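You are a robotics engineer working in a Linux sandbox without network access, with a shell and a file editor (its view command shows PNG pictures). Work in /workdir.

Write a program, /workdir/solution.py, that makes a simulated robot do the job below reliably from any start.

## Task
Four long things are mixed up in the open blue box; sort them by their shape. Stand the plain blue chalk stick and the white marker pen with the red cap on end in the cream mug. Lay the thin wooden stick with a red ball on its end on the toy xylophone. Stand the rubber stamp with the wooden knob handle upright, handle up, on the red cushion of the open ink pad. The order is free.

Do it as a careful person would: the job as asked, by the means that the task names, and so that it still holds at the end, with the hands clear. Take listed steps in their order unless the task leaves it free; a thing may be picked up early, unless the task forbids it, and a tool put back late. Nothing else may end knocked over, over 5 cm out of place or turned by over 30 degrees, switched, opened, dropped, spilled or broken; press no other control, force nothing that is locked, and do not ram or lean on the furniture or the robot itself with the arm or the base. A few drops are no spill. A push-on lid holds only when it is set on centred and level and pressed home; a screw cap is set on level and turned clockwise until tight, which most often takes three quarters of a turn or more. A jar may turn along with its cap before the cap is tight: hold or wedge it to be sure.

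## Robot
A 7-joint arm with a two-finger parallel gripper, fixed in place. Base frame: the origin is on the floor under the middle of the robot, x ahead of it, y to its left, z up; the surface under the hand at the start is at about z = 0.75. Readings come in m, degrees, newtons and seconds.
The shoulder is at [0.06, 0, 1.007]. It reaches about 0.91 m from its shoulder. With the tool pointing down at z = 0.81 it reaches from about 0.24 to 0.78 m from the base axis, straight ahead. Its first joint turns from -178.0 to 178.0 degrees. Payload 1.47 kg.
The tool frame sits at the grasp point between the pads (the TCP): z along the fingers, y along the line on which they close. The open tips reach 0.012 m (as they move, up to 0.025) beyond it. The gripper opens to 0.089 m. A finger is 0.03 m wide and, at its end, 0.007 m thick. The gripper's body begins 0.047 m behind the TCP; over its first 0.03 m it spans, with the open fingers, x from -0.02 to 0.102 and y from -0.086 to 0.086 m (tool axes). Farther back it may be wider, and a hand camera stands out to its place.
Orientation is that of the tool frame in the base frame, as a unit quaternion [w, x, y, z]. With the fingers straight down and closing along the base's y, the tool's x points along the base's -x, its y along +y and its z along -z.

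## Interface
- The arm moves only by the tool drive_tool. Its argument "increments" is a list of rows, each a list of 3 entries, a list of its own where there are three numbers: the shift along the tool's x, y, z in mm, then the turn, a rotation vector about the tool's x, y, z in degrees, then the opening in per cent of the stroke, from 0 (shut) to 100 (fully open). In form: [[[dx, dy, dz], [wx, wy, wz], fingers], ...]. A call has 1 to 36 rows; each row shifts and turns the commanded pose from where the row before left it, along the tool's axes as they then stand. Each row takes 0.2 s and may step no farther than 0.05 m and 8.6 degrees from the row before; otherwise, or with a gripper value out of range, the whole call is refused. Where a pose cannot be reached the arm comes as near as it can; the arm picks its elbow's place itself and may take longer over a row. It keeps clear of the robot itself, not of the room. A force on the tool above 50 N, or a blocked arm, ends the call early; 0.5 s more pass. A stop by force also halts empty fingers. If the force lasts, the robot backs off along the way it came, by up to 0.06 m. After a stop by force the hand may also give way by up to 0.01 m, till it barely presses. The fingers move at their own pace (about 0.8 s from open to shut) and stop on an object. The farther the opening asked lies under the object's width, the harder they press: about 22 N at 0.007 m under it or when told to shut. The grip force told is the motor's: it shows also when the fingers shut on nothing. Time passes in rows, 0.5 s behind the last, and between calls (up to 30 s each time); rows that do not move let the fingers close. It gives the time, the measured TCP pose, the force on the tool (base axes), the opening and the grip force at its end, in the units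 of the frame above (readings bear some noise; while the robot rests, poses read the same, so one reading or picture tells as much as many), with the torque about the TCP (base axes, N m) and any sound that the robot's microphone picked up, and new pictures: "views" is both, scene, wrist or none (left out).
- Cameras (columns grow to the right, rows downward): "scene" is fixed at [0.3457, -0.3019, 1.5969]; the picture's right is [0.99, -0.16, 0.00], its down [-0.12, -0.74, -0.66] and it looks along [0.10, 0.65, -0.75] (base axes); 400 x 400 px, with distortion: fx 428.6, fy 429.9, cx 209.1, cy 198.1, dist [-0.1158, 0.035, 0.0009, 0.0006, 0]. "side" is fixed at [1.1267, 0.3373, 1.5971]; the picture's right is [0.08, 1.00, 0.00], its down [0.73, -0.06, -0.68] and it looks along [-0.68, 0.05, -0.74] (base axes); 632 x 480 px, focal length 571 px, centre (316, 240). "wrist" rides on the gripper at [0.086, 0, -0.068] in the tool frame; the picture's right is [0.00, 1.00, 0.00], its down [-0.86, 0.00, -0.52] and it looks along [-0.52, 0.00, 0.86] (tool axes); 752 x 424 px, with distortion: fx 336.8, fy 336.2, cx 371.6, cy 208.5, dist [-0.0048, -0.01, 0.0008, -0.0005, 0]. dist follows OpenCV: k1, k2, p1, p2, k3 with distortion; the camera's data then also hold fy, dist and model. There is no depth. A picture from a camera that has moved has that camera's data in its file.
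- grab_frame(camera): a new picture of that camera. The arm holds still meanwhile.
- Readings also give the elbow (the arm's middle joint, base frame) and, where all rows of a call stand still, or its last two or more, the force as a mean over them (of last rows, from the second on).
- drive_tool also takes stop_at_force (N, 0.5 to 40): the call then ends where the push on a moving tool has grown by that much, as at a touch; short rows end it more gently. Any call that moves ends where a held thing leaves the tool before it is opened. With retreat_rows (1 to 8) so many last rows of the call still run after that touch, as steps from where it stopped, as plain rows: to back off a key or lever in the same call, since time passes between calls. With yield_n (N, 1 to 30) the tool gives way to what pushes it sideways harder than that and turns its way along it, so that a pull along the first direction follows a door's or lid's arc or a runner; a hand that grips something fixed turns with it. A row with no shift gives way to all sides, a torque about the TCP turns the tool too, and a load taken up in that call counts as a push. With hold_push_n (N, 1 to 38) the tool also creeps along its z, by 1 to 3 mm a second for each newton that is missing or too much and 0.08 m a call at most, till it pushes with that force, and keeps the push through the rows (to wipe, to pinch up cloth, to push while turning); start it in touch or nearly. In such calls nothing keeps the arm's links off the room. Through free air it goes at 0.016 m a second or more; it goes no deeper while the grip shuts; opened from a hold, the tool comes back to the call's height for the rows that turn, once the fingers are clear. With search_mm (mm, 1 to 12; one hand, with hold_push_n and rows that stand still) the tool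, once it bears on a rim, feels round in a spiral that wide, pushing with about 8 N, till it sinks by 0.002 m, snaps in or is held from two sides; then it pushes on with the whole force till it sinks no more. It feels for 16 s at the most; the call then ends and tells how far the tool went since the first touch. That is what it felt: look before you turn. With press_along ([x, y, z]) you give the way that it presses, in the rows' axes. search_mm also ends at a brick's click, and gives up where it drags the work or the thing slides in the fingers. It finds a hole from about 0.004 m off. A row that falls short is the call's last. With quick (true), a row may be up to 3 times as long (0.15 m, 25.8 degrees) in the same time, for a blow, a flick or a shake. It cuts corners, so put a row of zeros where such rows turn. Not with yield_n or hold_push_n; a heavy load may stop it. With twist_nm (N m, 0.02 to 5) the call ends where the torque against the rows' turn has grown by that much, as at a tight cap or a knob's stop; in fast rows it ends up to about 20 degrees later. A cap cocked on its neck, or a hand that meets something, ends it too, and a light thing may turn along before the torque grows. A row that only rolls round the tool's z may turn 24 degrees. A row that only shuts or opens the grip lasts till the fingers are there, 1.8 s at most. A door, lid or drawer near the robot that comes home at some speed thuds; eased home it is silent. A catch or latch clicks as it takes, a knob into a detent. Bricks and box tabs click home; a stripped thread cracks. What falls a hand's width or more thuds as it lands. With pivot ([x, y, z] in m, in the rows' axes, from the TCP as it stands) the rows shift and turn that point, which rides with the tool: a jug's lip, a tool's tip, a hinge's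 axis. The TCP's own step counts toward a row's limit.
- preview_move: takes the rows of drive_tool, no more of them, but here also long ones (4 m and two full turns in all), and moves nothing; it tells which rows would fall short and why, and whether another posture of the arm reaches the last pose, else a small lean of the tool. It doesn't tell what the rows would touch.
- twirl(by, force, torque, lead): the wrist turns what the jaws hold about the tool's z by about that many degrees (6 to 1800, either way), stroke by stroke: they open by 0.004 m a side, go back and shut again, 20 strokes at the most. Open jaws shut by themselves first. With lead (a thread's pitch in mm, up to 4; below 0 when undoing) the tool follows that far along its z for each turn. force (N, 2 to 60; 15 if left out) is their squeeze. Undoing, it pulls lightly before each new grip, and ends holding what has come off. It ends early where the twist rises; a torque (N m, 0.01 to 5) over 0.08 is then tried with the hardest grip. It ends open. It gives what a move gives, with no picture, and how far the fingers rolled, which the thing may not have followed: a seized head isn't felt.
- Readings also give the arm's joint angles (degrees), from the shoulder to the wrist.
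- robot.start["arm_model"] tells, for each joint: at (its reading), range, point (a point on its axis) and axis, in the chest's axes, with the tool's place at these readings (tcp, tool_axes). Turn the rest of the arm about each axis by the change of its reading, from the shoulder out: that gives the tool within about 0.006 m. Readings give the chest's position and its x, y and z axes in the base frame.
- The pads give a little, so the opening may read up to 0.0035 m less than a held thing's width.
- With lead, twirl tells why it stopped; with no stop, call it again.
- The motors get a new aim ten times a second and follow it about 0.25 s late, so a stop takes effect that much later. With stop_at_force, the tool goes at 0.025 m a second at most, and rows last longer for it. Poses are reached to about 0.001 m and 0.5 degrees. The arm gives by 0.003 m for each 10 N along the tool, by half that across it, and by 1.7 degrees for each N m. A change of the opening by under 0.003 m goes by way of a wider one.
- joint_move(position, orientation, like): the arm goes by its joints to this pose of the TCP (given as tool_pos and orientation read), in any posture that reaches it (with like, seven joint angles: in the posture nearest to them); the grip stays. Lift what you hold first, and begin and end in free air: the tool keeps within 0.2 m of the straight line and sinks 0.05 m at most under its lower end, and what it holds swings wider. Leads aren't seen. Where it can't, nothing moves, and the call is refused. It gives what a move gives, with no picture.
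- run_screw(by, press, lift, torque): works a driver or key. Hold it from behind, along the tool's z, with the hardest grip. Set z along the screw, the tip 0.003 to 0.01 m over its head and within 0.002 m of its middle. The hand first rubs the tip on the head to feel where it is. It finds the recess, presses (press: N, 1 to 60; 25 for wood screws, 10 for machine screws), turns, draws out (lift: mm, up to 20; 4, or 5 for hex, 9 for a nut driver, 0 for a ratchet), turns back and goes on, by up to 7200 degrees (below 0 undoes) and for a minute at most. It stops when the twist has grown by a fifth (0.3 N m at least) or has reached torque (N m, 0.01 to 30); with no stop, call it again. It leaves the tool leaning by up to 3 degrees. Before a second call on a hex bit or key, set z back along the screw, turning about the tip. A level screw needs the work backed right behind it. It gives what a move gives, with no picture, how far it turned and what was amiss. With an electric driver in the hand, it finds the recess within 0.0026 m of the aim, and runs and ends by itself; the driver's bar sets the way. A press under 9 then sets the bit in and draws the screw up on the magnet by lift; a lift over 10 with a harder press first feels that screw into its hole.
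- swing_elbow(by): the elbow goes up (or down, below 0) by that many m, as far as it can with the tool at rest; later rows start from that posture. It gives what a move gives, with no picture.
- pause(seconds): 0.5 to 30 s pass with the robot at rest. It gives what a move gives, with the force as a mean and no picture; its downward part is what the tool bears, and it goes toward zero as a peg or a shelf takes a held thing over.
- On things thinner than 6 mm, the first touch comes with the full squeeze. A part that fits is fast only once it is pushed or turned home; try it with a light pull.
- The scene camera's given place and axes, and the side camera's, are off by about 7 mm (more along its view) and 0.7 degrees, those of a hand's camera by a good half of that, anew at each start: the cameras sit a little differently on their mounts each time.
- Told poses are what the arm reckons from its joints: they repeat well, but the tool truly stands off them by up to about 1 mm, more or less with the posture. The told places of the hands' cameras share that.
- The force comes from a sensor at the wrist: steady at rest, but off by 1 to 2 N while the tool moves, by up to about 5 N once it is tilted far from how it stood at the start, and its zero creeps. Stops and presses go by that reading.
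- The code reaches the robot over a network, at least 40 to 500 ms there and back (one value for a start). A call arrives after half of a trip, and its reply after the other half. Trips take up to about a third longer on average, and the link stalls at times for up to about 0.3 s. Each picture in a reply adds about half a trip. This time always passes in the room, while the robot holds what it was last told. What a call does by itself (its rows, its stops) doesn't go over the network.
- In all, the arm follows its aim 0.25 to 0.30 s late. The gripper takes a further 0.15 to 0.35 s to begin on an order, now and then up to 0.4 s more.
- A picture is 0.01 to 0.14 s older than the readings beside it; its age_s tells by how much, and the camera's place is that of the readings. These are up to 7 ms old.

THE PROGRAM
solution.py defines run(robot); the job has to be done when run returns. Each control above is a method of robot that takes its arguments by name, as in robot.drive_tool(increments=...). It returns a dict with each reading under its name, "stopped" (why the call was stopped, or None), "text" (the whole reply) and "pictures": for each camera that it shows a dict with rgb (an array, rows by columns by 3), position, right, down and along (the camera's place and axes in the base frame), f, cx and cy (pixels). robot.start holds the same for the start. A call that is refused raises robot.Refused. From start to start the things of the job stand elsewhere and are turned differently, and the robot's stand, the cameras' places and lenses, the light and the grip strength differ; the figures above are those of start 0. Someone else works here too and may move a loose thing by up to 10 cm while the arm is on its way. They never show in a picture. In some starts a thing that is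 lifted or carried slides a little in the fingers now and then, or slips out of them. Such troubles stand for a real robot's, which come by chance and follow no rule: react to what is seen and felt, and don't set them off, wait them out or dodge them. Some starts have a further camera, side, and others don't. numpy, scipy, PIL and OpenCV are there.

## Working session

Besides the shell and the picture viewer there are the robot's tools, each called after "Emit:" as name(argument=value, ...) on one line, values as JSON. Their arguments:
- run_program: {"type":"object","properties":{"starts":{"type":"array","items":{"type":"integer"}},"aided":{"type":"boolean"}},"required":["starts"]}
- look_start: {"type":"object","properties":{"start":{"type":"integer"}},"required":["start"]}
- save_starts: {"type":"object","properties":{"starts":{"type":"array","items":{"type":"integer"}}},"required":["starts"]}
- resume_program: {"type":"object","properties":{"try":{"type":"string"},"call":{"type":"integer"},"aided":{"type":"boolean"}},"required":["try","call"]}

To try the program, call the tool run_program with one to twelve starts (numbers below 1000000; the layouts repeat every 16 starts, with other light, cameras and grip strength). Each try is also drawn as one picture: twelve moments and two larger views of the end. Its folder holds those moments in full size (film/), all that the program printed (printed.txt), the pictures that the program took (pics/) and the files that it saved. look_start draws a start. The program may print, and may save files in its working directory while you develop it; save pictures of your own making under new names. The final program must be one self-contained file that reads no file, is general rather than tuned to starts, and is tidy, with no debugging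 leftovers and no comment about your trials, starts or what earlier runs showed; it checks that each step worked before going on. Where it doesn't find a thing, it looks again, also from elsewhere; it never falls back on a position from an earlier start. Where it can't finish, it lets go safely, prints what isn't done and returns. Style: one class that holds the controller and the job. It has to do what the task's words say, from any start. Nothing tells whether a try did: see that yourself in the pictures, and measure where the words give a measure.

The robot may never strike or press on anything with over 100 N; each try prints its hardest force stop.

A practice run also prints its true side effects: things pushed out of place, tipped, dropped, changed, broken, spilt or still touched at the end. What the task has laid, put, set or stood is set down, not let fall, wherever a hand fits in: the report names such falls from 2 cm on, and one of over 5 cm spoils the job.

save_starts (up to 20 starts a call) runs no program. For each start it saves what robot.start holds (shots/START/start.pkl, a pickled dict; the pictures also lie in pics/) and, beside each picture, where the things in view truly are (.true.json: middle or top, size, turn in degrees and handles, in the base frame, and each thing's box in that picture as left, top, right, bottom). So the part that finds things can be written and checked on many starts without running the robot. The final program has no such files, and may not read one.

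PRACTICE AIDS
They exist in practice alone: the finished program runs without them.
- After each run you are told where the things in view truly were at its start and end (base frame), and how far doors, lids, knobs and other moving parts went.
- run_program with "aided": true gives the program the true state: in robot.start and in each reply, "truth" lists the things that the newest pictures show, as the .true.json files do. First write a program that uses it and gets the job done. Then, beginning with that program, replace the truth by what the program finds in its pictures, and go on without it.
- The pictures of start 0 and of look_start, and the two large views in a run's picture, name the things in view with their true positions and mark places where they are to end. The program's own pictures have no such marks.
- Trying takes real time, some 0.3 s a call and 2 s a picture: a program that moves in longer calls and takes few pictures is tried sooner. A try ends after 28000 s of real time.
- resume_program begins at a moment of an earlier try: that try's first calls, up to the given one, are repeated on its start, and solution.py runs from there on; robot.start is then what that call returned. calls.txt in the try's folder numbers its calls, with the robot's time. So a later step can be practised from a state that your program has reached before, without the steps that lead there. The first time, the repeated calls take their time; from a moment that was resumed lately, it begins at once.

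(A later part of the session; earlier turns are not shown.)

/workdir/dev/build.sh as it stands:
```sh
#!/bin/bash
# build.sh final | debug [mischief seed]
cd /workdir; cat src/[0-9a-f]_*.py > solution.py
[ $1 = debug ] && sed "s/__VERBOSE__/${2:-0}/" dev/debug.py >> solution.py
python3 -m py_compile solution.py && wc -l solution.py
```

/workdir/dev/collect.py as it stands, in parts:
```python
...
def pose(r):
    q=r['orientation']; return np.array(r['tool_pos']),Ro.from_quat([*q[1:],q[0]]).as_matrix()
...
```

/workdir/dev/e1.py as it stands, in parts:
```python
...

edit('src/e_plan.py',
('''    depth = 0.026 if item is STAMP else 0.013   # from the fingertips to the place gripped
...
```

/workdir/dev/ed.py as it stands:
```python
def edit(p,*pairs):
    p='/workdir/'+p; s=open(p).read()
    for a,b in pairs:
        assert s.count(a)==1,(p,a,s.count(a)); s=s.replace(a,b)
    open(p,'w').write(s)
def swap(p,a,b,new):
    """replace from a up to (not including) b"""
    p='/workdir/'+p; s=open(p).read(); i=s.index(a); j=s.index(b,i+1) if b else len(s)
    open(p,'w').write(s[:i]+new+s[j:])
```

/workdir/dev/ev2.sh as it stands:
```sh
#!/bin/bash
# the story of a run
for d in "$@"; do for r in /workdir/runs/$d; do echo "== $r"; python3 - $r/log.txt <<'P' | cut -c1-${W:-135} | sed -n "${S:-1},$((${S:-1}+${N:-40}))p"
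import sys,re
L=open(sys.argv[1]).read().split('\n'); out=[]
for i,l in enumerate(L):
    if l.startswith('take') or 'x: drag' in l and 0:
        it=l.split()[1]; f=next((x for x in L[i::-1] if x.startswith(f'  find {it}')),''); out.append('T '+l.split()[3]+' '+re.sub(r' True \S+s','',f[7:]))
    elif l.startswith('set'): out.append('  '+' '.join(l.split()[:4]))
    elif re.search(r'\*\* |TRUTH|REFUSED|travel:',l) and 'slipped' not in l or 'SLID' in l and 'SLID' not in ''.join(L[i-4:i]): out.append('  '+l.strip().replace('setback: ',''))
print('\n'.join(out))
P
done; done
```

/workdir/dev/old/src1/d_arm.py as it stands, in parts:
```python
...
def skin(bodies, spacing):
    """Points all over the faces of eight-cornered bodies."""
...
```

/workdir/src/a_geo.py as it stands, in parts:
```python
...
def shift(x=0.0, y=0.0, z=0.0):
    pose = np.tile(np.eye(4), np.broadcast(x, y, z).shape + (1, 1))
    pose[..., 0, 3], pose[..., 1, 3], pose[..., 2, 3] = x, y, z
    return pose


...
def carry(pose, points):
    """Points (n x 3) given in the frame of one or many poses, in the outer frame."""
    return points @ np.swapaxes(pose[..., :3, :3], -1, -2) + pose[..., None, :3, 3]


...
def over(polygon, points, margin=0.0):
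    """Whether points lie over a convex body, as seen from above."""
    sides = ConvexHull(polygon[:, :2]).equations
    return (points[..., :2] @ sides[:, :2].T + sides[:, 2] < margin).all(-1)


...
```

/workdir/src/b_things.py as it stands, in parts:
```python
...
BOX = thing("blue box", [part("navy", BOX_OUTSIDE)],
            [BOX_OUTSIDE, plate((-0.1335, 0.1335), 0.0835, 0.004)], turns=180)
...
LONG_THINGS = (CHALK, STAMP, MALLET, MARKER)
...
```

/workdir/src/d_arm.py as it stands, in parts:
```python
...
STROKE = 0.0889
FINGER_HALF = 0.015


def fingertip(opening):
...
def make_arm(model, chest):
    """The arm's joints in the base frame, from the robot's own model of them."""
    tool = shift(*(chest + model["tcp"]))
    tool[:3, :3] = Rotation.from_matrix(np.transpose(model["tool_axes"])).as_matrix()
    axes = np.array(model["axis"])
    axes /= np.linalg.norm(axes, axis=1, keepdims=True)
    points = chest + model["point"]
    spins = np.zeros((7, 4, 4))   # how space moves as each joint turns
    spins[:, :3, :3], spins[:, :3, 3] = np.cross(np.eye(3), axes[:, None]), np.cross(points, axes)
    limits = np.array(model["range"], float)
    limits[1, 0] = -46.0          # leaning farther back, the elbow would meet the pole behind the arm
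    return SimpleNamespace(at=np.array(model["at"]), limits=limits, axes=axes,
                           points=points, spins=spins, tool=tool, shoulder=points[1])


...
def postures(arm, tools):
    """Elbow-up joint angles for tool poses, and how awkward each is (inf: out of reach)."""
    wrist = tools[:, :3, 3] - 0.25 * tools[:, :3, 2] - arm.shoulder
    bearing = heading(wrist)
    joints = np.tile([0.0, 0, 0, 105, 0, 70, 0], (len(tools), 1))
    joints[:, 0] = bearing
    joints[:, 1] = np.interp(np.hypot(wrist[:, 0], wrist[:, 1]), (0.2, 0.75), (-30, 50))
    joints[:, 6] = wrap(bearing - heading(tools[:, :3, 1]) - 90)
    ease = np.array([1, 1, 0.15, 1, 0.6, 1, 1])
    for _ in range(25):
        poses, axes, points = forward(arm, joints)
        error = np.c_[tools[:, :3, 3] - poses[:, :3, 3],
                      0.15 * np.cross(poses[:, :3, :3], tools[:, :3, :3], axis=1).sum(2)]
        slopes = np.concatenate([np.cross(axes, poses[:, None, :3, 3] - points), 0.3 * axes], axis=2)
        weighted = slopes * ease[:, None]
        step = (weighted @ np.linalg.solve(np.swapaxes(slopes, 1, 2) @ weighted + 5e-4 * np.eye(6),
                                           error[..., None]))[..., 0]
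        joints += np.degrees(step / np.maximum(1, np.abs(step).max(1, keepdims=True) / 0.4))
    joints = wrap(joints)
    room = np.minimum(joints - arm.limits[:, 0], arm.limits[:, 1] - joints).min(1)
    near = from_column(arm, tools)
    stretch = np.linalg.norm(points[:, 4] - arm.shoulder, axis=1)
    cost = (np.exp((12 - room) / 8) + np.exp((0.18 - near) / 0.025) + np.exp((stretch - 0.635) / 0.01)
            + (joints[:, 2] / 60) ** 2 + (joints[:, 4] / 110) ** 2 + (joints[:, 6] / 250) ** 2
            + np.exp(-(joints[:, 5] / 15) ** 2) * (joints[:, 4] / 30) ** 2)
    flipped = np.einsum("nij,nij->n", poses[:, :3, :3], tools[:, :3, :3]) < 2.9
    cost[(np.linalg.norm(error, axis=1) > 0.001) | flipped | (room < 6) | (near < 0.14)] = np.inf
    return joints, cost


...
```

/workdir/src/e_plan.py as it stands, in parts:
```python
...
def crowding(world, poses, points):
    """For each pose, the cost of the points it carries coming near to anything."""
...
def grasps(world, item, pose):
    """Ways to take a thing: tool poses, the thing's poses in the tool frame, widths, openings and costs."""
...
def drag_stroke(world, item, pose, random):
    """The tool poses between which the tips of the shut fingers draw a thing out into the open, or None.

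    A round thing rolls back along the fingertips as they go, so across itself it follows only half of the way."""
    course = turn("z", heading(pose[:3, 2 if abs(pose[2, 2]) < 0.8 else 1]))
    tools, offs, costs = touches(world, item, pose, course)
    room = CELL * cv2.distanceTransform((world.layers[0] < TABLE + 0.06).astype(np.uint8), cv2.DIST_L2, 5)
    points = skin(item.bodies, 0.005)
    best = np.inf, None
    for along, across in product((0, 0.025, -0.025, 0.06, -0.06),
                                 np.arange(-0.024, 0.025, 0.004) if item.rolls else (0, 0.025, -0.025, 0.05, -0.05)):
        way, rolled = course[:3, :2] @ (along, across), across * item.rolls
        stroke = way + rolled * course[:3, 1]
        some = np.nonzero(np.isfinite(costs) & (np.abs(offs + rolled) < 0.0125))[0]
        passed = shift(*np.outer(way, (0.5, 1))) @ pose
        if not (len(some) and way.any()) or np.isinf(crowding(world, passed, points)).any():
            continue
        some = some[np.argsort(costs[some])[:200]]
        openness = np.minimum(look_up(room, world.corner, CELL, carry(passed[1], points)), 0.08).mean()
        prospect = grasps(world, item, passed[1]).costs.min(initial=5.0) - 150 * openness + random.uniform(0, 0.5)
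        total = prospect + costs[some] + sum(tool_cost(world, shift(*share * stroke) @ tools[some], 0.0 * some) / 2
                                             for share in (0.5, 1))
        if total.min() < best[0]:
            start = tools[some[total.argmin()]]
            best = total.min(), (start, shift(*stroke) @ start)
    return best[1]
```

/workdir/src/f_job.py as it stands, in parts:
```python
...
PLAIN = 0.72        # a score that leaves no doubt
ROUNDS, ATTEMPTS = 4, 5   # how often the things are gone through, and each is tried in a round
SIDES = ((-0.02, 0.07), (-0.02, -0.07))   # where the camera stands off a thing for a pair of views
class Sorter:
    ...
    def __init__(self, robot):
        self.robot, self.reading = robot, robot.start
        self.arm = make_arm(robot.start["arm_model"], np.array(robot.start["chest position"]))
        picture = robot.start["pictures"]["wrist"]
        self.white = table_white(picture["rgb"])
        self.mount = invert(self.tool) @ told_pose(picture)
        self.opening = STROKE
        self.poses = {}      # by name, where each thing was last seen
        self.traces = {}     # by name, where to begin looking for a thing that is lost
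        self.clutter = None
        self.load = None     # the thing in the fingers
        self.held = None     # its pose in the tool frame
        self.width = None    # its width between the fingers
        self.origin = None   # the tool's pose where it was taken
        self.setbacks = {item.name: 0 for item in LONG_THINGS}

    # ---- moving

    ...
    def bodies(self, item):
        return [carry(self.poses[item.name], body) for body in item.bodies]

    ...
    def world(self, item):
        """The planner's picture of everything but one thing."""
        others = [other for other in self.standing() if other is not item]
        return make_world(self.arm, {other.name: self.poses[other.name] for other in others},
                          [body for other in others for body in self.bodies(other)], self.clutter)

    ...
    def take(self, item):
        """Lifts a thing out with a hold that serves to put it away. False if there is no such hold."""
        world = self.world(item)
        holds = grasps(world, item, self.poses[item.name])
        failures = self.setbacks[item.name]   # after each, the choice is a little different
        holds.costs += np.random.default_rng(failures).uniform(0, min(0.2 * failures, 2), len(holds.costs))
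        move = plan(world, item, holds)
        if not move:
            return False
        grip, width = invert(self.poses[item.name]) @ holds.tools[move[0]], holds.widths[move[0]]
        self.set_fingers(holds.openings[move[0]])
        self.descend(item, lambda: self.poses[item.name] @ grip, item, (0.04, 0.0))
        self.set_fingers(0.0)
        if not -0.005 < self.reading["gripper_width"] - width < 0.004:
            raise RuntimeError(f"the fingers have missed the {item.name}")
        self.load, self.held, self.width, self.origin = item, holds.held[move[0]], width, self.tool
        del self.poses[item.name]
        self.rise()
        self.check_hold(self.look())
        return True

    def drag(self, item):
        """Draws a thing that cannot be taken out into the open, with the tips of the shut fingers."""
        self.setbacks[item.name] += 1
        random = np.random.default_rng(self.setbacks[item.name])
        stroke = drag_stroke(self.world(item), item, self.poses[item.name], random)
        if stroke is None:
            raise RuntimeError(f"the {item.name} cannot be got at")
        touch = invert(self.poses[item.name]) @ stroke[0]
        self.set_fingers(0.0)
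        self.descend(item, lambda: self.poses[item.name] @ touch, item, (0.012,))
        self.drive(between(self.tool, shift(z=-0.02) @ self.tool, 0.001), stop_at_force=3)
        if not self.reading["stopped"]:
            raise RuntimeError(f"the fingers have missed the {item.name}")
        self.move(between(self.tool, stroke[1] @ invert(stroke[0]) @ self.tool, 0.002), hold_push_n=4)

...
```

```bash
cd /workdir/dev; python3 - <<'E'
from ed import *
edit('src/d_arm.py',('''FINGER_HALF = 0.015
''','''FINGER_HALF = 0.015
MAST = (-0.107, 0.16)   # the upright pole on the robot's stand
'''),('''    limits[1, 0] = -46.0          # leaning farther back, the elbow would meet the pole behind the arm
''','''    limits[1, 0] = -46.0          # the elbow is kept from leaning far back
'''),
('''    cost[(np.linalg.norm(error, axis=1) > 0.001) | flipped | (room < 6) | (near < 0.14)] = np.inf
''','''    cramped = (room < 6) | (near < 0.14) | (np.linalg.norm(points[:, 2, :2] - MAST, axis=1) < 0.15)
    cost[(np.linalg.norm(error, axis=1) > 0.001) | flipped | cramped] = np.inf
'''))
edit('src/f_job.py',('''        self.setbacks = {item.name: 0 for item in LONG_THINGS}
''','''        self.setbacks = {item.name: 0 for item in LONG_THINGS}
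        self.random = np.random.default_rng(0)   # so that a step that has failed is tried a little differently
'''),('''        failures = self.setbacks[item.name]   # after each, the choice is a little different
        holds.costs += np.random.default_rng(failures).uniform(0, min(0.2 * failures, 2), len(holds.costs))
''','''        holds.costs += self.random.uniform(0, min(0.2 * self.setbacks[item.name], 2), len(holds.costs))
'''),('''        self.setbacks[item.name] += 1
        random = np.random.default_rng(self.setbacks[item.name])
        stroke = drag_stroke(self.world(item), item, self.poses[item.name], random)
''','''        stroke = drag_stroke(self.world(item), item, self.poses[item.name], self.random)
'''),('ROUNDS, ATTEMPTS = 4, 5 ','ROUNDS, ATTEMPTS = 5, 6 '))
edit('src/e_plan.py',('''        passed = shift(*np.outer(way, (0.5, 1))) @ pose
        if not (len(some) and way.any()) or np.isinf(crowding(world, passed, points)).any():
            continue
''','''        passed = shift(*np.outer(way, (0.5, 1))) @ pose
        if not (len(some) and way.any()) or np.isinf(crowding(world, shift(z=overlooked) @ passed, points)).any():
            continue
'''),('''    points = skin(item.bodies, 0.005)
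    best = np.inf, None
''','''    points = skin(item.bodies, 0.005)
    in_box = over(carry(world.poses[BOX.name], BOX.bodies[0]), pose[:3, 3])
    overlooked = 0.025 * in_box   # what else lies in the box may be nudged aside
    best = np.inf, None
'''),('''        prospect = grasps(world, item, passed[1]).costs.min(initial=5.0) - 150 * openness + random.uniform(0, 0.5)
''','''        prospect = grasps(world, item, passed[1]).costs.min(initial=5.0) - 150 * openness + random.uniform(0, 1)
'''))
E
./build.sh debug 2
```

```text
1590 solution.py
```

Emit:
run_program(starts=[21,22,23,24,25,26], aided=true)

```text
start 21: the program ran to its end; ended at 1266 s after 510 calls; force stops 0; side effects: none; picture: runs/019_start21/film.png
truly, at the start (base frame, m): chalk stick middle [0.485, 0.175, 0.802], turned -90.0 degrees; mug top [0.389, -0.079, 0.757], turned -104.0 degrees; rubber stamp middle [0.42, 0.165, 0.793], turned -90.0 degrees; ink pad top [0.364, 0.662, 0.764], turned -166.0 degrees; marker pen middle [0.45, 0.25, 0.763], turned 0.0 degrees; xylophone mallet middle [0.45, 0.322, 0.765], turned -32.0 degrees; toy xylophone middle [0.708, 0.191, 0.771], turned 87.0 degrees; mug middle [0.385, -0.096, 0.797], turned -104.0 degrees; gift box middle [0.45, 0.25, 0.798], turned -90.0 degrees; song book middle [0.611, -0.03, 0.756], turned -102.0 degrees; nail polish bottle cap middle [0.581, -0.267, 0.795], turned -90.0 degrees
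truly, at the end (base frame, m): chalk stick middle [0.392, -0.075, 0.805], turned -135.0 degrees; mug top [0.389, -0.079, 0.757], turned -104.0 degrees; rubber stamp middle [0.364, 0.662, 0.803], turned -158.0 degrees; ink pad top [0.364, 0.662, 0.764], turned -166.0 degrees; marker pen middle [0.37, -0.091, 0.824], turned -102.0 degrees; xylophone mallet middle [0.714, 0.189, 0.801], turned -2.0 degrees; toy xylophone middle [0.708, 0.191, 0.771], turned 87.0 degrees; mug middle [0.385, -0.096, 0.797], turned -104.0 degrees; rice cake bag middle [0.386, -0.339, 0.764], turned -167.0 degrees; nail polish bottle cap middle [0.527, -0.339, 0.795], turned -90.0 degrees; rice cake bag middle [0.452, -0.39, 0.791], turned 179.0 degrees; nail polish bottle cap middle [0.551, -0.318, 0.795], turned -90.0 degrees; nail polish bottle cap middle [0.581, -0.267, 0.795], turned -90.0 degrees; nail polish bottle cap middle [0.575, -0.297, 0.795], turned -90.0 degrees; nail polish bottle middle [0.527, -0.339, 0.786], turned -90.0 degrees; nail polish bottle middle [0.551, -0.318, 0.786], turned -90.0 degrees
truly, parts that move: rear wheels turns from 0 (shut) to 360 (open) degrees: -0 at the start, -0 to -0 on the way, -0 at the end; front wheels turns from 0 (shut) to 360 (open) degrees: -0 at the start, -0 to -0 on the way, -0 at the end; kitchen scale tare button slides from 0 (shut) to 2 (open) mm: -0 at the start, -0 to -0 on the way, -0 at the end
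setback: the mallet has moved
setback: the chalk has moved
setback: the marker has moved
setback: the marker has moved
all four things are in their places
end t 1265.7 calls 510 pics 192 cpu 89

start 22: the program ran to its end; ended at 871 s after 419 calls; force stops 0; side effects: mallet was dropped, not set down; stamp was dropped, not set down; picture: runs/019_start22/film.png
truly, at the start (base frame, m): chalk stick middle [0.485, -0.475, 0.802], turned -90.0 degrees; mug top [0.345, -0.607, 0.757], turned -75.0 degrees; rubber stamp middle [0.42, -0.485, 0.793], turned -90.0 degrees; ink pad top [0.375, 0.127, 0.764], turned -144.0 degrees; marker pen middle [0.45, -0.4, 0.763], turned 0.0 degrees; xylophone mallet middle [0.45, -0.328, 0.765], turned -32.0 degrees; toy xylophone middle [0.701, -0.372, 0.771], turned 175.0 degrees; gift box middle [0.45, -0.4, 0.798], turned -90.0 degrees; mug middle [0.35, -0.624, 0.797], turned -75.0 degrees; gift box lid middle [0.599, -0.08, 0.839], turned -88.0 degrees; gift box middle [0.599, -0.08, 0.798], turned -88.0 degrees
truly, at the end (base frame, m): chalk stick middle [0.348, -0.602, 0.805], turned -124.0 degrees; mug top [0.345, -0.607, 0.757], turned -75.0 degrees; rubber stamp middle [0.374, 0.127, 0.803], turned -144.0 degrees; ink pad top [0.375, 0.127, 0.764], turned -144.0 degrees; marker pen middle [0.336, -0.623, 0.824], turned 156.0 degrees; xylophone mallet middle [0.695, -0.365, 0.796], turned 84.0 degrees; toy xylophone middle [0.701, -0.372, 0.771], turned 175.0 degrees; mug middle [0.35, -0.624, 0.797], turned -75.0 degrees; gift box middle [0.451, -0.4, 0.798], turned -90.0 degrees; song book middle [0.611, -0.68, 0.756], turned -102.0 degrees
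truly, parts that move: rear wheels turns from 0 (shut) to 360 (open) degrees: -0 at the start, -0 to -0 on the way, -0 at the end; front wheels turns from 0 (shut) to 360 (open) degrees: -0 at the start, -0 to -0 on the way, -0 at the end; kitchen scale tare button slides from 0 (shut) to 2 (open) mm: -0 at the start, -0 to -0 on the way, -0 at the end
all four things are in their places
end t 871.1 calls 419 pics 155 cpu 84

start 23: the program ran to its end; ended at 1360 s after 520 calls; force stops 0; side effects: none; picture: runs/019_start23/film.png
truly, at the start (base frame, m): chalk stick middle [0.535, 0.225, 0.802], turned -90.0 degrees; mug top [0.296, -0.047, 0.757], turned -37.0 degrees; rubber stamp middle [0.47, 0.215, 0.793], turned -90.0 degrees; ink pad top [0.332, 0.387, 0.764], turned 10.0 degrees; marker pen middle [0.5, 0.3, 0.763], turned 0.0 degrees; xylophone mallet middle [0.5, 0.372, 0.765], turned -32.0 degrees; toy xylophone middle [0.734, 0.332, 0.771], turned 174.0 degrees; mug middle [0.31, -0.058, 0.797], turned -37.0 degrees; song book middle [0.661, 0.02, 0.756], turned -102.0 degrees; gift box middle [0.5, 0.3, 0.798], turned -90.0 degrees; nail polish bottle cap middle [0.631, -0.217, 0.795], turned -90.0 degrees; rice cake bag middle [0.436, -0.289, 0.764], turned -167.0 degrees; nail polish bottle cap middle [0.625, -0.247, 0.795], turned -90.0 degrees; nail polish bottle cap middle [0.601, -0.268, 0.795], turned -90.0 degrees; nail polish bottle cap middle [0.673, -0.205, 0.795], turned -90.0 degrees; nail polish bottle cap middle [0.577, -0.289, 0.795], turned -90.0 degrees
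truly, at the end (base frame, m): chalk stick middle [0.296, -0.04, 0.805], turned -90.0 degrees; mug top [0.296, -0.047, 0.757], turned -37.0 degrees; rubber stamp middle [0.331, 0.388, 0.803], turned 9.0 degrees; ink pad top [0.332, 0.387, 0.764], turned 10.0 degrees; marker pen middle [0.291, -0.065, 0.824], turned 121.0 degrees; xylophone mallet middle [0.736, 0.339, 0.799], turned -98.0 degrees; toy xylophone middle [0.734, 0.332, 0.771], turned 174.0 degrees; mug middle [0.31, -0.057, 0.797], turned -37.0 degrees; rice cake bag middle [0.436, -0.289, 0.764], turned -167.0 degrees; rice cake bag middle [0.38, -0.439, 0.783], turned -134.0 degrees; rice cake bag middle [0.502, -0.34, 0.791], turned 179.0 degrees; bath crayon pack middle [0.332, -0.453, 0.759], turned -155.0 degrees; nail polish bottle cap middle [0.577, -0.289, 0.795], turned -90.0 degrees; nail polish bottle cap middle [0.601, -0.268, 0.795], turned -90.0 degrees; nail polish bottle middle [0.577, -0.289, 0.786], turned -90.0 degrees; bath duck middle [0.271, -0.526, 0.771], turned -167.0 degrees
truly, parts that move: rear wheels turns from 0 (shut) to 360 (open) degrees: -0 at the start, -0 to -0 on the way, -0 at the end; front wheels turns from 0 (shut) to 360 (open) degrees: -0 at the start, -0 to -0 on the way, -0 at the end
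setback: a place is out of reach
setback: a place is out of reach
setback: the fingers have missed the mallet
setback: the fingers have missed the mallet
setback: a move has ended early: stopped in row 4: the force on the tool changed by as much as was asked; the commanded pose now lies on the row's line, as far along as the tool got
setback: a move has ended early: stopped in row 4: the force on the tool changed by as much as was asked; the commanded pose now lies on the row's line, as far along as the tool got
setback: a move has ended early: stopped in row 5: the force on the tool changed by as much as was asked; the commanded pose now lies on the row's line, as far along as the tool got
all four things are in their places
end t 1359.9 calls 520 pics 186 cpu 189

start 24: the program ran to its end; ended at 1376 s after 598 calls; force stops 0; side effects: none; picture: runs/019_start24/film.png
truly, at the start (base frame, m): chalk stick middle [0.485, 0.225, 0.802], turned -90.0 degrees; rubber stamp middle [0.42, 0.215, 0.793], turned -90.0 degrees; ink pad top [0.375, 0.609, 0.764], turned -112.0 degrees; marker pen middle [0.45, 0.3, 0.763], turned 0.0 degrees; xylophone mallet middle [0.45, 0.372, 0.765], turned -32.0 degrees; toy xylophone middle [0.641, 0.319, 0.771], turned 0.0 degrees; gift box middle [0.45, 0.3, 0.798], turned -90.0 degrees; mug middle [0.238, 0.102, 0.797], turned 73.0 degrees
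truly, at the end (base frame, m): chalk stick middle [0.232, 0.092, 0.805], turned 120.0 degrees; rubber stamp middle [0.373, 0.607, 0.803], turned -110.0 degrees; ink pad top [0.374, 0.608, 0.764], turned -112.0 degrees; marker pen middle [0.238, 0.067, 0.824], turned 67.0 degrees; xylophone mallet middle [0.66, 0.303, 0.797], turned 157.0 degrees; toy xylophone middle [0.641, 0.319, 0.771], turned 0.0 degrees; mug middle [0.238, 0.102, 0.797], turned 73.0 degrees; rice cake bag middle [0.386, -0.289, 0.764], turned -167.0 degrees; nail polish bottle cap middle [0.581, -0.217, 0.795], turned -90.0 degrees; nail polish bottle cap middle [0.527, -0.289, 0.795], turned -90.0 degrees; nail polish bottle cap middle [0.551, -0.268, 0.795], turned -90.0 degrees; rice cake bag middle [0.452, -0.34, 0.791], turned 179.0 degrees; nail polish bottle cap middle [0.575, -0.247, 0.795], turned -90.0 degrees; song book middle [0.611, 0.02, 0.756], turned -102.0 degrees; nail polish bottle middle [0.581, -0.217, 0.786], turned -90.0 degrees; nail polish bottle middle [0.527, -0.289, 0.786], turned -90.0 degrees
truly, parts that move: rear wheels turns from 0 (shut) to 360 (open) degrees: -0 at the start, -0 to -0 on the way, -0 at the end; front wheels turns from 0 (shut) to 360 (open) degrees: -0 at the start, -0 to -0 on the way, -0 at the end
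setback: the way planned for the chalk no longer fits
setback: it found no way there; nothing moved
all four things are in their places
end t 1375.7 calls 598 pics 213 cpu 131

start 25: the program ran to its end; ended at 795 s after 360 calls; force stops 0; side effects: none; picture: runs/019_start25/film.png
truly, at the start (base frame, m): chalk stick middle [0.535, 0.225, 0.802], turned -90.0 degrees; mug top [0.404, 0.056, 0.757], turned -83.0 degrees; rubber stamp middle [0.47, 0.215, 0.793], turned -90.0 degrees; ink pad top [0.415, 0.627, 0.764], turned -108.0 degrees; marker pen middle [0.5, 0.3, 0.763], turned 0.0 degrees; xylophone mallet middle [0.5, 0.372, 0.765], turned -32.0 degrees; toy xylophone middle [0.748, 0.261, 0.771], turned -111.0 degrees; mug middle [0.406, 0.038, 0.797], turned -83.0 degrees; gift box middle [0.5, 0.3, 0.798], turned -90.0 degrees; song book middle [0.661, 0.02, 0.756], turned -102.0 degrees
truly, at the end (base frame, m): chalk stick middle [0.406, 0.05, 0.805], turned -67.0 degrees; rubber stamp middle [0.412, 0.628, 0.803], turned 72.0 degrees; ink pad top [0.415, 0.627, 0.764], turned -108.0 degrees; marker pen middle [0.396, 0.074, 0.824], turned 161.0 degrees; xylophone mallet middle [0.741, 0.261, 0.801], turned 157.0 degrees; toy xylophone middle [0.748, 0.261, 0.771], turned -111.0 degrees; mug middle [0.406, 0.038, 0.797], turned -83.0 degrees; nail polish bottle cap middle [0.631, -0.217, 0.795], turned -90.0 degrees; rice cake bag middle [0.436, -0.289, 0.764], turned -167.0 degrees; song book middle [0.661, 0.02, 0.756], turned -102.0 degrees; nail polish bottle cap middle [0.601, -0.268, 0.795], turned -90.0 degrees; nail polish bottle cap middle [0.625, -0.247, 0.795], turned -90.0 degrees; nail polish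 bottle cap middle [0.577, -0.289, 0.795], turned -90.0 degrees; nail polish bottle middle [0.631, -0.217, 0.786], turned -90.0 degrees; nail polish bottle cap middle [0.673, -0.205, 0.795], turned -90.0 degrees; nail polish bottle cap middle [0.658, -0.232, 0.795], turned -90.0 degrees
truly, parts that move: rear wheels turns from 0 (shut) to 360 (open) degrees: -0 at the start, -0 to -0 on the way, -0 at the end; front wheels turns from 0 (shut) to 360 (open) degrees: -0 at the start, -0 to -0 on the way, -0 at the end; kitchen scale tare button slides from 0 (shut) to 2 (open) mm: -0 at the start, -0 to -0 on the way, -0 at the end
all four things are in their places
end t 795.1 calls 360 pics 138 cpu 87

start 26: the program ran to its end; ended at 742 s after 354 calls; force stops 0; side effects: none; picture: runs/019_start26/film.png
truly, at the start (base frame, m): chalk stick middle [0.485, 0.225, 0.802], turned -90.0 degrees; mug top [0.291, 0.088, 0.757], turned 165.0 degrees; rubber stamp middle [0.42, 0.215, 0.793], turned -90.0 degrees; ink pad top [0.397, 0.734, 0.764], turned 41.0 degrees; marker pen middle [0.45, 0.3, 0.763], turned 0.0 degrees; xylophone mallet middle [0.45, 0.372, 0.765], turned -32.0 degrees; toy xylophone middle [0.697, 0.229, 0.771], turned 127.0 degrees
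truly, at the end (base frame, m): chalk stick middle [0.288, 0.093, 0.805], turned -75.0 degrees; mug top [0.291, 0.088, 0.757], turned 165.0 degrees; rubber stamp middle [0.397, 0.735, 0.803], turned -138.0 degrees; ink pad top [0.397, 0.734, 0.764], turned 41.0 degrees; marker pen middle [0.292, 0.071, 0.824], turned -178.0 degrees; xylophone mallet middle [0.683, 0.241, 0.795], turned -30.0 degrees; toy xylophone middle [0.697, 0.229, 0.771], turned 127.0 degrees; mug middle [0.274, 0.093, 0.797], turned 165.0 degrees; rice cake bag middle [0.386, -0.289, 0.764], turned -167.0 degrees; nail polish bottle cap middle [0.581, -0.217, 0.795], turned -90.0 degrees; nail polish bottle cap middle [0.527, -0.289, 0.795], turned -90.0 degrees; nail polish bottle cap middle [0.551, -0.268, 0.795], turned -90.0 degrees; nail polish bottle cap middle [0.575, -0.247, 0.795], turned -90.0 degrees; rice cake bag middle [0.452, -0.34, 0.791], turned 179.0 degrees; nail polish bottle middle [0.581, -0.217, 0.786], turned -90.0 degrees; nail polish bottle middle [0.527, -0.289, 0.786], turned -90.0 degrees
truly, parts that move: rear wheels turns from 0 (shut) to 360 (open) degrees: -0 at the start, -0 to -0 on the way, -0 at the end; front wheels turns from 0 (shut) to 360 (open) degrees: -0 at the start, -0 to -0 on the way, -0 at the end; kitchen scale tare button slides from 0 (shut) to 2 (open) mm: -0 at the start, -0 to -0 on the way, -0 at the end
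setback: the way planned for the marker no longer fits
all four things are in their places
end t 741.7 calls 354 pics 132 cpu 49
```

```bash
cd /workdir/dev; N=70 W=150 ./ev2.sh 019_start22 019_start21
```

```text
== /workdir/runs/019_start22
T 26 chalk v[9, 10] 0.80/1.00 [ 0.485 -0.475  0.802] up 1.00 err [ 0.   0.1 -0. ] tilt 0
  ** x: DROP chalk kind 0 call 35
T 46 chalk v[16, 17] 0.76/1.00 [ 0.485 -0.474  0.802] up 1.00 err [-0.2 -0.   0. ] tilt 0
  set chalk call 55
T 79 stamp v[28, 29] 0.81/1.00 [ 0.42  -0.485  0.793] up 1.00 err [ 0.   0.3 -0. ] tilt 0
  ** x: DROP stamp kind 1 call 89
  TRUTH marker pen moved [ 2. 34. -1.] between v34 and v35
T 105 stamp v[37, 38] 0.59/0.97 [ 0.385 -0.494  0.777] up -0.31 err [-0.9  3.2  1.1] tilt 108
  ** x: no plan
T 113 mallet v[41, 42] 0.92/1.00 [ 0.45  -0.324  0.761] up 0.04 err [-1.1  0.3 -0. ] tilt 0
  ** x: DROP mallet kind 1 call 123
T 134 mallet v[48, 49] 0.92/0.99 [ 0.491 -0.425  0.772] up -0.09 err [2.4 1.8 3.8] tilt 75
  ** x: no plan
T 142 marker v[52, 53] 0.83/0.97 [ 0.452 -0.365  0.763] up 0.00 err [-0.1 -0.9  1. ] tilt 145
  TRUTH xylophone mallet moved [-26.  -4. -11.] between v57 and v58
  ** x: DROP marker kind 1 call 152
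T 163 marker v[59, 60] 0.82/0.94 [ 0.411 -0.362  0.763] up 0.00 err [-1.1 -0.5  0. ] tilt 144
  ** x: no plan
T 176 stamp v[65, 66] 0.58/0.97 [ 0.385 -0.494  0.777] up -0.31 err [-0.5  3.4  1.1] tilt 108
  ** x: no plan
  ** x: drag stamp call 176
  ** x: stroke [47. 30.] from [ 0.393 -0.494  0.836] tip-thing [-33.   4.  28.] z [-0.14  0.02 -0.99] x [ 0.98 -0.15 -0.14]
  TRUTH rubber stamp moved [31. 29.  0.] between v69 and v70
T 193 stamp v[70, 71] 0.75/1.00 [ 0.417 -0.465  0.777] up -0.31 err [0.2 3.1 1.1] tilt 108
  ** x: no plan
  ** x: drag stamp call 193
  ** x: stroke [41. 67.] from [ 0.417 -0.465  0.836] tip-thing [-33.  -0.  28.] z [-0. -0. -1.] x [ 0.8 -0.6  0. ]
  TRUTH rubber stamp moved [39. 65.  0.] between v74 and v75
  TRUTH marker pen moved [24. 35. -1.] between v74 and v75
  TRUTH xylophone mallet moved [36. 13.  1.] between v74 and v75
T 216 stamp v[77, 78] 0.76/1.00 [ 0.456 -0.401  0.777] up -0.31 err [-0.2  1.9  1.1] tilt 108
  set stamp call 225
T 245 stamp v[87, 88] 0.78/1.00 [ 0.451 -0.449  0.777] up -0.31 err [-0.1 -2.2  1.1] tilt 108
  set stamp call 255
T 285 mallet v[102, 103] 0.96/1.00 [ 0.502 -0.417  0.761] up 0.04 err [2.7 0.9 3. ] tilt 75
  ** x: no plan
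  ** x: drag mallet call 285
  ** x: stroke [-40.   0.] from [ 0.506 -0.442  0.791] tip-thing [ -4.   8. 110.] z [ 0.14 -0.   -0.99] x [ 0.99 -0.01  0.14]
  TRUTH marker pen moved [-11.   2.   0.] between v106 and v107
  TRUTH xylophone mallet moved [-17.   1.  -1.] between v106 and v107
T 301 mallet v[107, 108] 0.96/1.00 [ 0.479 -0.416  0.761] up 0.04 err [-3.5  0.9  4. ] tilt 105
  SLID mallet v116 base [ 5.1 -1.  -6. ] tool [-3.1  3.8  6.2] tilt 116 up 0.03
  set mallet call 316
T 339 marker v[122, 123] 0.75/0.98 [ 0.425 -0.326  0.763] up 0.00 err [-0.8 -1.1  1. ] tilt 145
  set marker call 348
T 366 marker v[132, 133] 0.87/1.00 [ 0.45  -0.349  0.763] up 0.00 err [-0.6  0.4  1. ] tilt 145
  set marker call 375
  ** all four things are in their places
  ** end t 871.1 calls 419 pics 155 cpu 84
== /workdir/runs/019_start21
T 26 chalk v[9, 10] 0.68/1.00 [0.485 0.175 0.802] up 1.00 err [-0.  0. -0.] tilt 0
  ** x: DROP chalk kind 1 call 36
T 51 chalk v[18, 19] 0.79/0.94 [0.408 0.323 0.764] up 0.00 err [ 1.9 -1.  -7.2] tilt 84
  ** x: no plan
T 60 stamp v[22, 23] 0.81/1.00 [0.42  0.165 0.793] up 1.00 err [ 0.1  0.3 -0. ] tilt 0
  ** x: DROP stamp kind 2 call 70
T 81 stamp v[29, 30] 0.80/1.00 [0.347 0.503 0.766] up -0.00 err [ 2.  -0.5 -0. ] tilt 89
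  set stamp call 92
T 123 mallet v[44, 45] 0.80/0.96 [0.45  0.323 0.761] up 0.04 err [-0.6 -0.8 -0. ] tilt 10
  ** the mallet has moved
T 135 mallet v[49, 50] 0.80/0.96 [0.451 0.323 0.761] up 0.04 err [-0.3 -1.1 -0. ] tilt 10
  TRUTH chalk stick moved [ -9. -13.  -7.] between v54 and v55
  ** x: DROP mallet kind 2 call 145
T 160 mallet v[60, 61] 0.96/0.84 [0.67  0.261 0.784] up 0.35 err [ 2.4 -0.2  2.1] tilt 49
  set mallet call 169
T 191 chalk v[70, 71] 0.77/1.00 [0.397 0.31  0.764] up 0.00 err [ 0.2 -1.4 -0.2] tilt 90
  ** x: no plan
  ** x: drag chalk call 191
  ** x: stroke [ 50. -24.] from [0.404 0.309 0.798] tip-thing [-10.  -4.  48.] z [-0.14  0.03 -0.99] x [-0.96  0.24  0.14]
  TRUTH chalk stick moved [ 14. -15.   0.] between v74 and v75
  TRUTH marker pen moved [  1. -11.  -1.] between v74 and v75
T 207 chalk v[75, 76] 0.93/1.00 [0.411 0.295 0.764] up 0.00 err [-0.2 -0.8 -0.2] tilt 90
  ** x: no plan
  ** x: drag chalk call 207
  ** x: stroke [ 25. -25.] from [0.411 0.295 0.798] tip-thing [-10.  -4.  48.] z [ 0.14 -0.   -0.99] x [ 0.99 -0.    0.14]
  travel: off 0.7mm 0.3deg joints [21.2, -0.8, 20.9, 132.0, -7.8, 43.1, 47.7] planned [ 42.  -1.  -0. 132.  -8.  43.  48.]
  TRUTH chalk stick moved [ 25. -25.   0.] between v79 and v80
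  TRUTH marker pen moved [ 10. -22.   0.] between v79 and v80
T 223 chalk v[80, 81] 0.93/1.00 [0.436 0.271 0.764] up -0.00 err [-0.  -0.3 -0.2] tilt 90
  set chalk call 232
T 251 chalk v[90, 91] 0.97/1.00 [0.301 0.473 0.76 ] up -0.00 err [-0.2  0.7 -0.2] tilt 90
  TRUTH chalk stick moved [-44.  52.   0.] between v94 and v95
  ** the chalk has moved
T 271 chalk v[98, 99] 0.95/1.00 [0.256 0.525 0.76 ] up -0.00 err [-1.4  0.6 -0.2] tilt 90
  set chalk call 281
T 299 chalk v[108, 109] 0.84/1.00 [0.447 0.301 0.802] up 1.00 err [-0.7 -0.2 -0. ] tilt 0
  set chalk call 308
T 335 marker v[122, 123] 0.83/1.00 [0.46  0.219 0.763] up 0.00 err [-0.7  0.6  1. ] tilt 54
  ** x: DROP marker kind 0 call 345
T 356 marker v[129, 130] 0.83/1.00 [0.465 0.183 0.763] up 0.00 err [-0.3  1.   0. ] tilt 0
  ** the marker has moved
T 372 marker v[135, 136] 0.83/1.00 [0.465 0.183 0.763] up -0.00 err [-0.1  0.8 -0. ] tilt 0
  ** the marker has moved
T 388 marker v[141, 142] 0.83/1.00 [0.465 0.183 0.763] up 0.00 err [-0.   0.7 -0. ] tilt 0
  ** the marker has moved
T 404 marker v[147, 148] 0.83/1.00 [0.465 0.183 0.763] up -0.00 err [-0.2  0.8 -0. ] tilt 0
  ** the marker has moved
T 420 marker v[153, 154] 0.82/1.00 [0.465 0.183 0.763] up 0.00 err [-0.1  0.8  0. ] tilt 0
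  SLID marker v159 base [ 1.5 -3.7 -0.5] tool [-0.4 -3.8  1.2] tilt 17 up 0.00
  set marker call 429
T 461 marker v[169, 170] 0.87/1.00 [0.449 0.299 0.763] up -0.00 err [0.7 0.1 1. ] tilt 36
  set marker call 470
  ** all four things are in their places
  ** end t 1265.7 calls 510 pics 192 cpu 89
```

```bash
cd /workdir/dev; for p in "set stamp call 225" "set stamp call 255" "set mallet call 316"; do grep -A9 "$p" ../runs/019_start22/log.txt | cut -c1-170; echo; done; grep -H "DROP" ../runs/019_*/log.txt ../runs/016_*/log.txt | sed 's/..\/runs\///; s/\/log.txt:\*\* x: DROP//; s/call.*//' | awk '{a[$1]=a[$1]" "$2":"$4} END{for(k in a) print k,a[k]}' | sort; grep -il "dropped" ../runs/*/printed.txt | head
```

```text
set stamp call 225 t=460 lean 16 w=0.0299 grip=28.3
  hold stamp v84 moved 0.0mm 0.0deg w=0.0299 err [-0.8 -2.8  0.3] tilt 109
  hold stamp v85 moved 0.0mm 0.0deg w=0.0299 err [-0.5 -2.   0.3] tilt 109
   [call 232 t=480.9] stopped: stopped in row 30: the force on the tool changed b F=[0.7, 0.1, 0.8] w=0.0299 z=0.7941
  hold stamp v86 moved 0.0mm 0.0deg w=0.0299 err [-0.7 -2.5  0.9] tilt 109
  find blue box v[87, 88] True 0.1s 0.97/0.73 [ 0.45  -0.399  0.798] up 1.00 err [ 0.1 -0.1  0.5] tilt 0
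  find mallet v[87, 88] True 0.1s 0.95/1.00 [ 0.502 -0.417  0.761] up 0.04 err [2.7 0.8 3. ] tilt 75
  find marker v[87, 88] True 0.4s 0.85/0.88 [ 0.436 -0.327  0.763] up 0.00 err [-1.  -0.5  1. ] tilt 145
  find stamp v[87, 88] True 0.5s 0.78/1.00 [ 0.451 -0.449  0.777] up -0.31 err [-0.1 -2.2  1.1] tilt 108
  find ink pad v[89, 90] True 0.1s 0.76/1.00 [0.375 0.127 0.758] up 1.00 err [-0.4  0.4]

set stamp call 255 t=530 lean 48 w=0.0313 grip=27.5
  find ink pad v[95, 96] True 0.2s 0.81/0.98 [0.374 0.127 0.758] up 1.00 err [-0.6 -0. ]
  hold stamp v97 moved 0.0mm 0.0deg w=0.0307 err [ 0.9  0.9 -1.2] tilt 1
  confirm ink pad v97 True 0.00/0.00 moved 0.0mm 0.0deg err [-0.6 -0. ]
  hold stamp v98 moved 0.0mm 0.0deg w=0.0307 err [ 0.6  0.9 -1. ] tilt 1
  confirm ink pad v98 True 0.74/0.17 moved 0.0mm 0.0deg err [-0.6 -0. ]
   [call 269 t=562.1] stopped: stopped in row 28: the force on the tool changed b F=[0.4, -0.3, -0.5] w=0.0307 z=0.8196
  hold stamp v99 moved 0.0mm 0.0deg w=0.0307 err [ 0.   0.4 -1.3] tilt 0
  find ink pad v[100, 101] True 0.1s 0.79/0.73 [0.374 0.128 0.758] up 1.00 err [-0.7  0.5]
  find stamp v[100, 101] True 0.5s 0.78/1.00 [0.373 0.127 0.803] up 1.00 err [-0.6  0.1 -0. ] tilt 0

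set mallet call 316 t=666 lean 27 w=0.0081 grip=27.9
  hold mallet v117 moved 0.0mm 0.0deg w=0.0081 err [ 4.4 -0.9  6.9] tilt 128
  SLID mallet v117 base [-4.4  0.9 -6.9] tool [-3.3  4.4  6.1] tilt 128 up 0.04
  confirm xylophone v117 True 0.79/0.62 moved 0.2mm 0.0deg err [-0.4  0.4 -1. ] tilt 0
  hold mallet v118 moved 0.0mm 0.0deg w=0.0081 err [ 4.7 -0.5  6.4] tilt 128
  SLID mallet v118 base [-4.7  0.5 -6.4] tool [-2.7  4.7  5.8] tilt 128 up 0.03
  confirm xylophone v118 True 0.90/0.57 moved 0.1mm 0.0deg err [-0.3  0.4 -1. ] tilt 0
   [call 323 t=685.7] stopped: stopped in row 27: the force on the tool changed b F=[0.1, 0.1, 0.5] w=0.0081 z=0.8258
  hold mallet v119 moved 0.0mm 0.0deg w=0.0081 err [ 5.1 -0.6  6.1] tilt 128
  SLID mallet v119 base [-5.1  0.6 -6.1] tool [-2.5  5.1  5.5] tilt 128 up 0.04

016_start17  chalk:2 stamp:0 mallet:0 marker:0
016_start18  chalk:0 stamp:0 mallet:0 marker:0
016_start19  chalk:2 stamp:0 mallet:2 marker:0
016_start20  chalk:1 stamp:2 mallet:0 marker:1
019_start21  chalk:1 stamp:2 mallet:2 marker:0
019_start22  chalk:0 stamp:1 mallet:1 marker:1
019_start23  chalk:2 stamp:0 mallet:2 marker:2
019_start24  chalk:1 stamp:1 mallet:2 marker:1
019_start25  chalk:2 stamp:1 mallet:2 marker:0
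019_start26  chalk:1 stamp:1 mallet:1 marker:1
```

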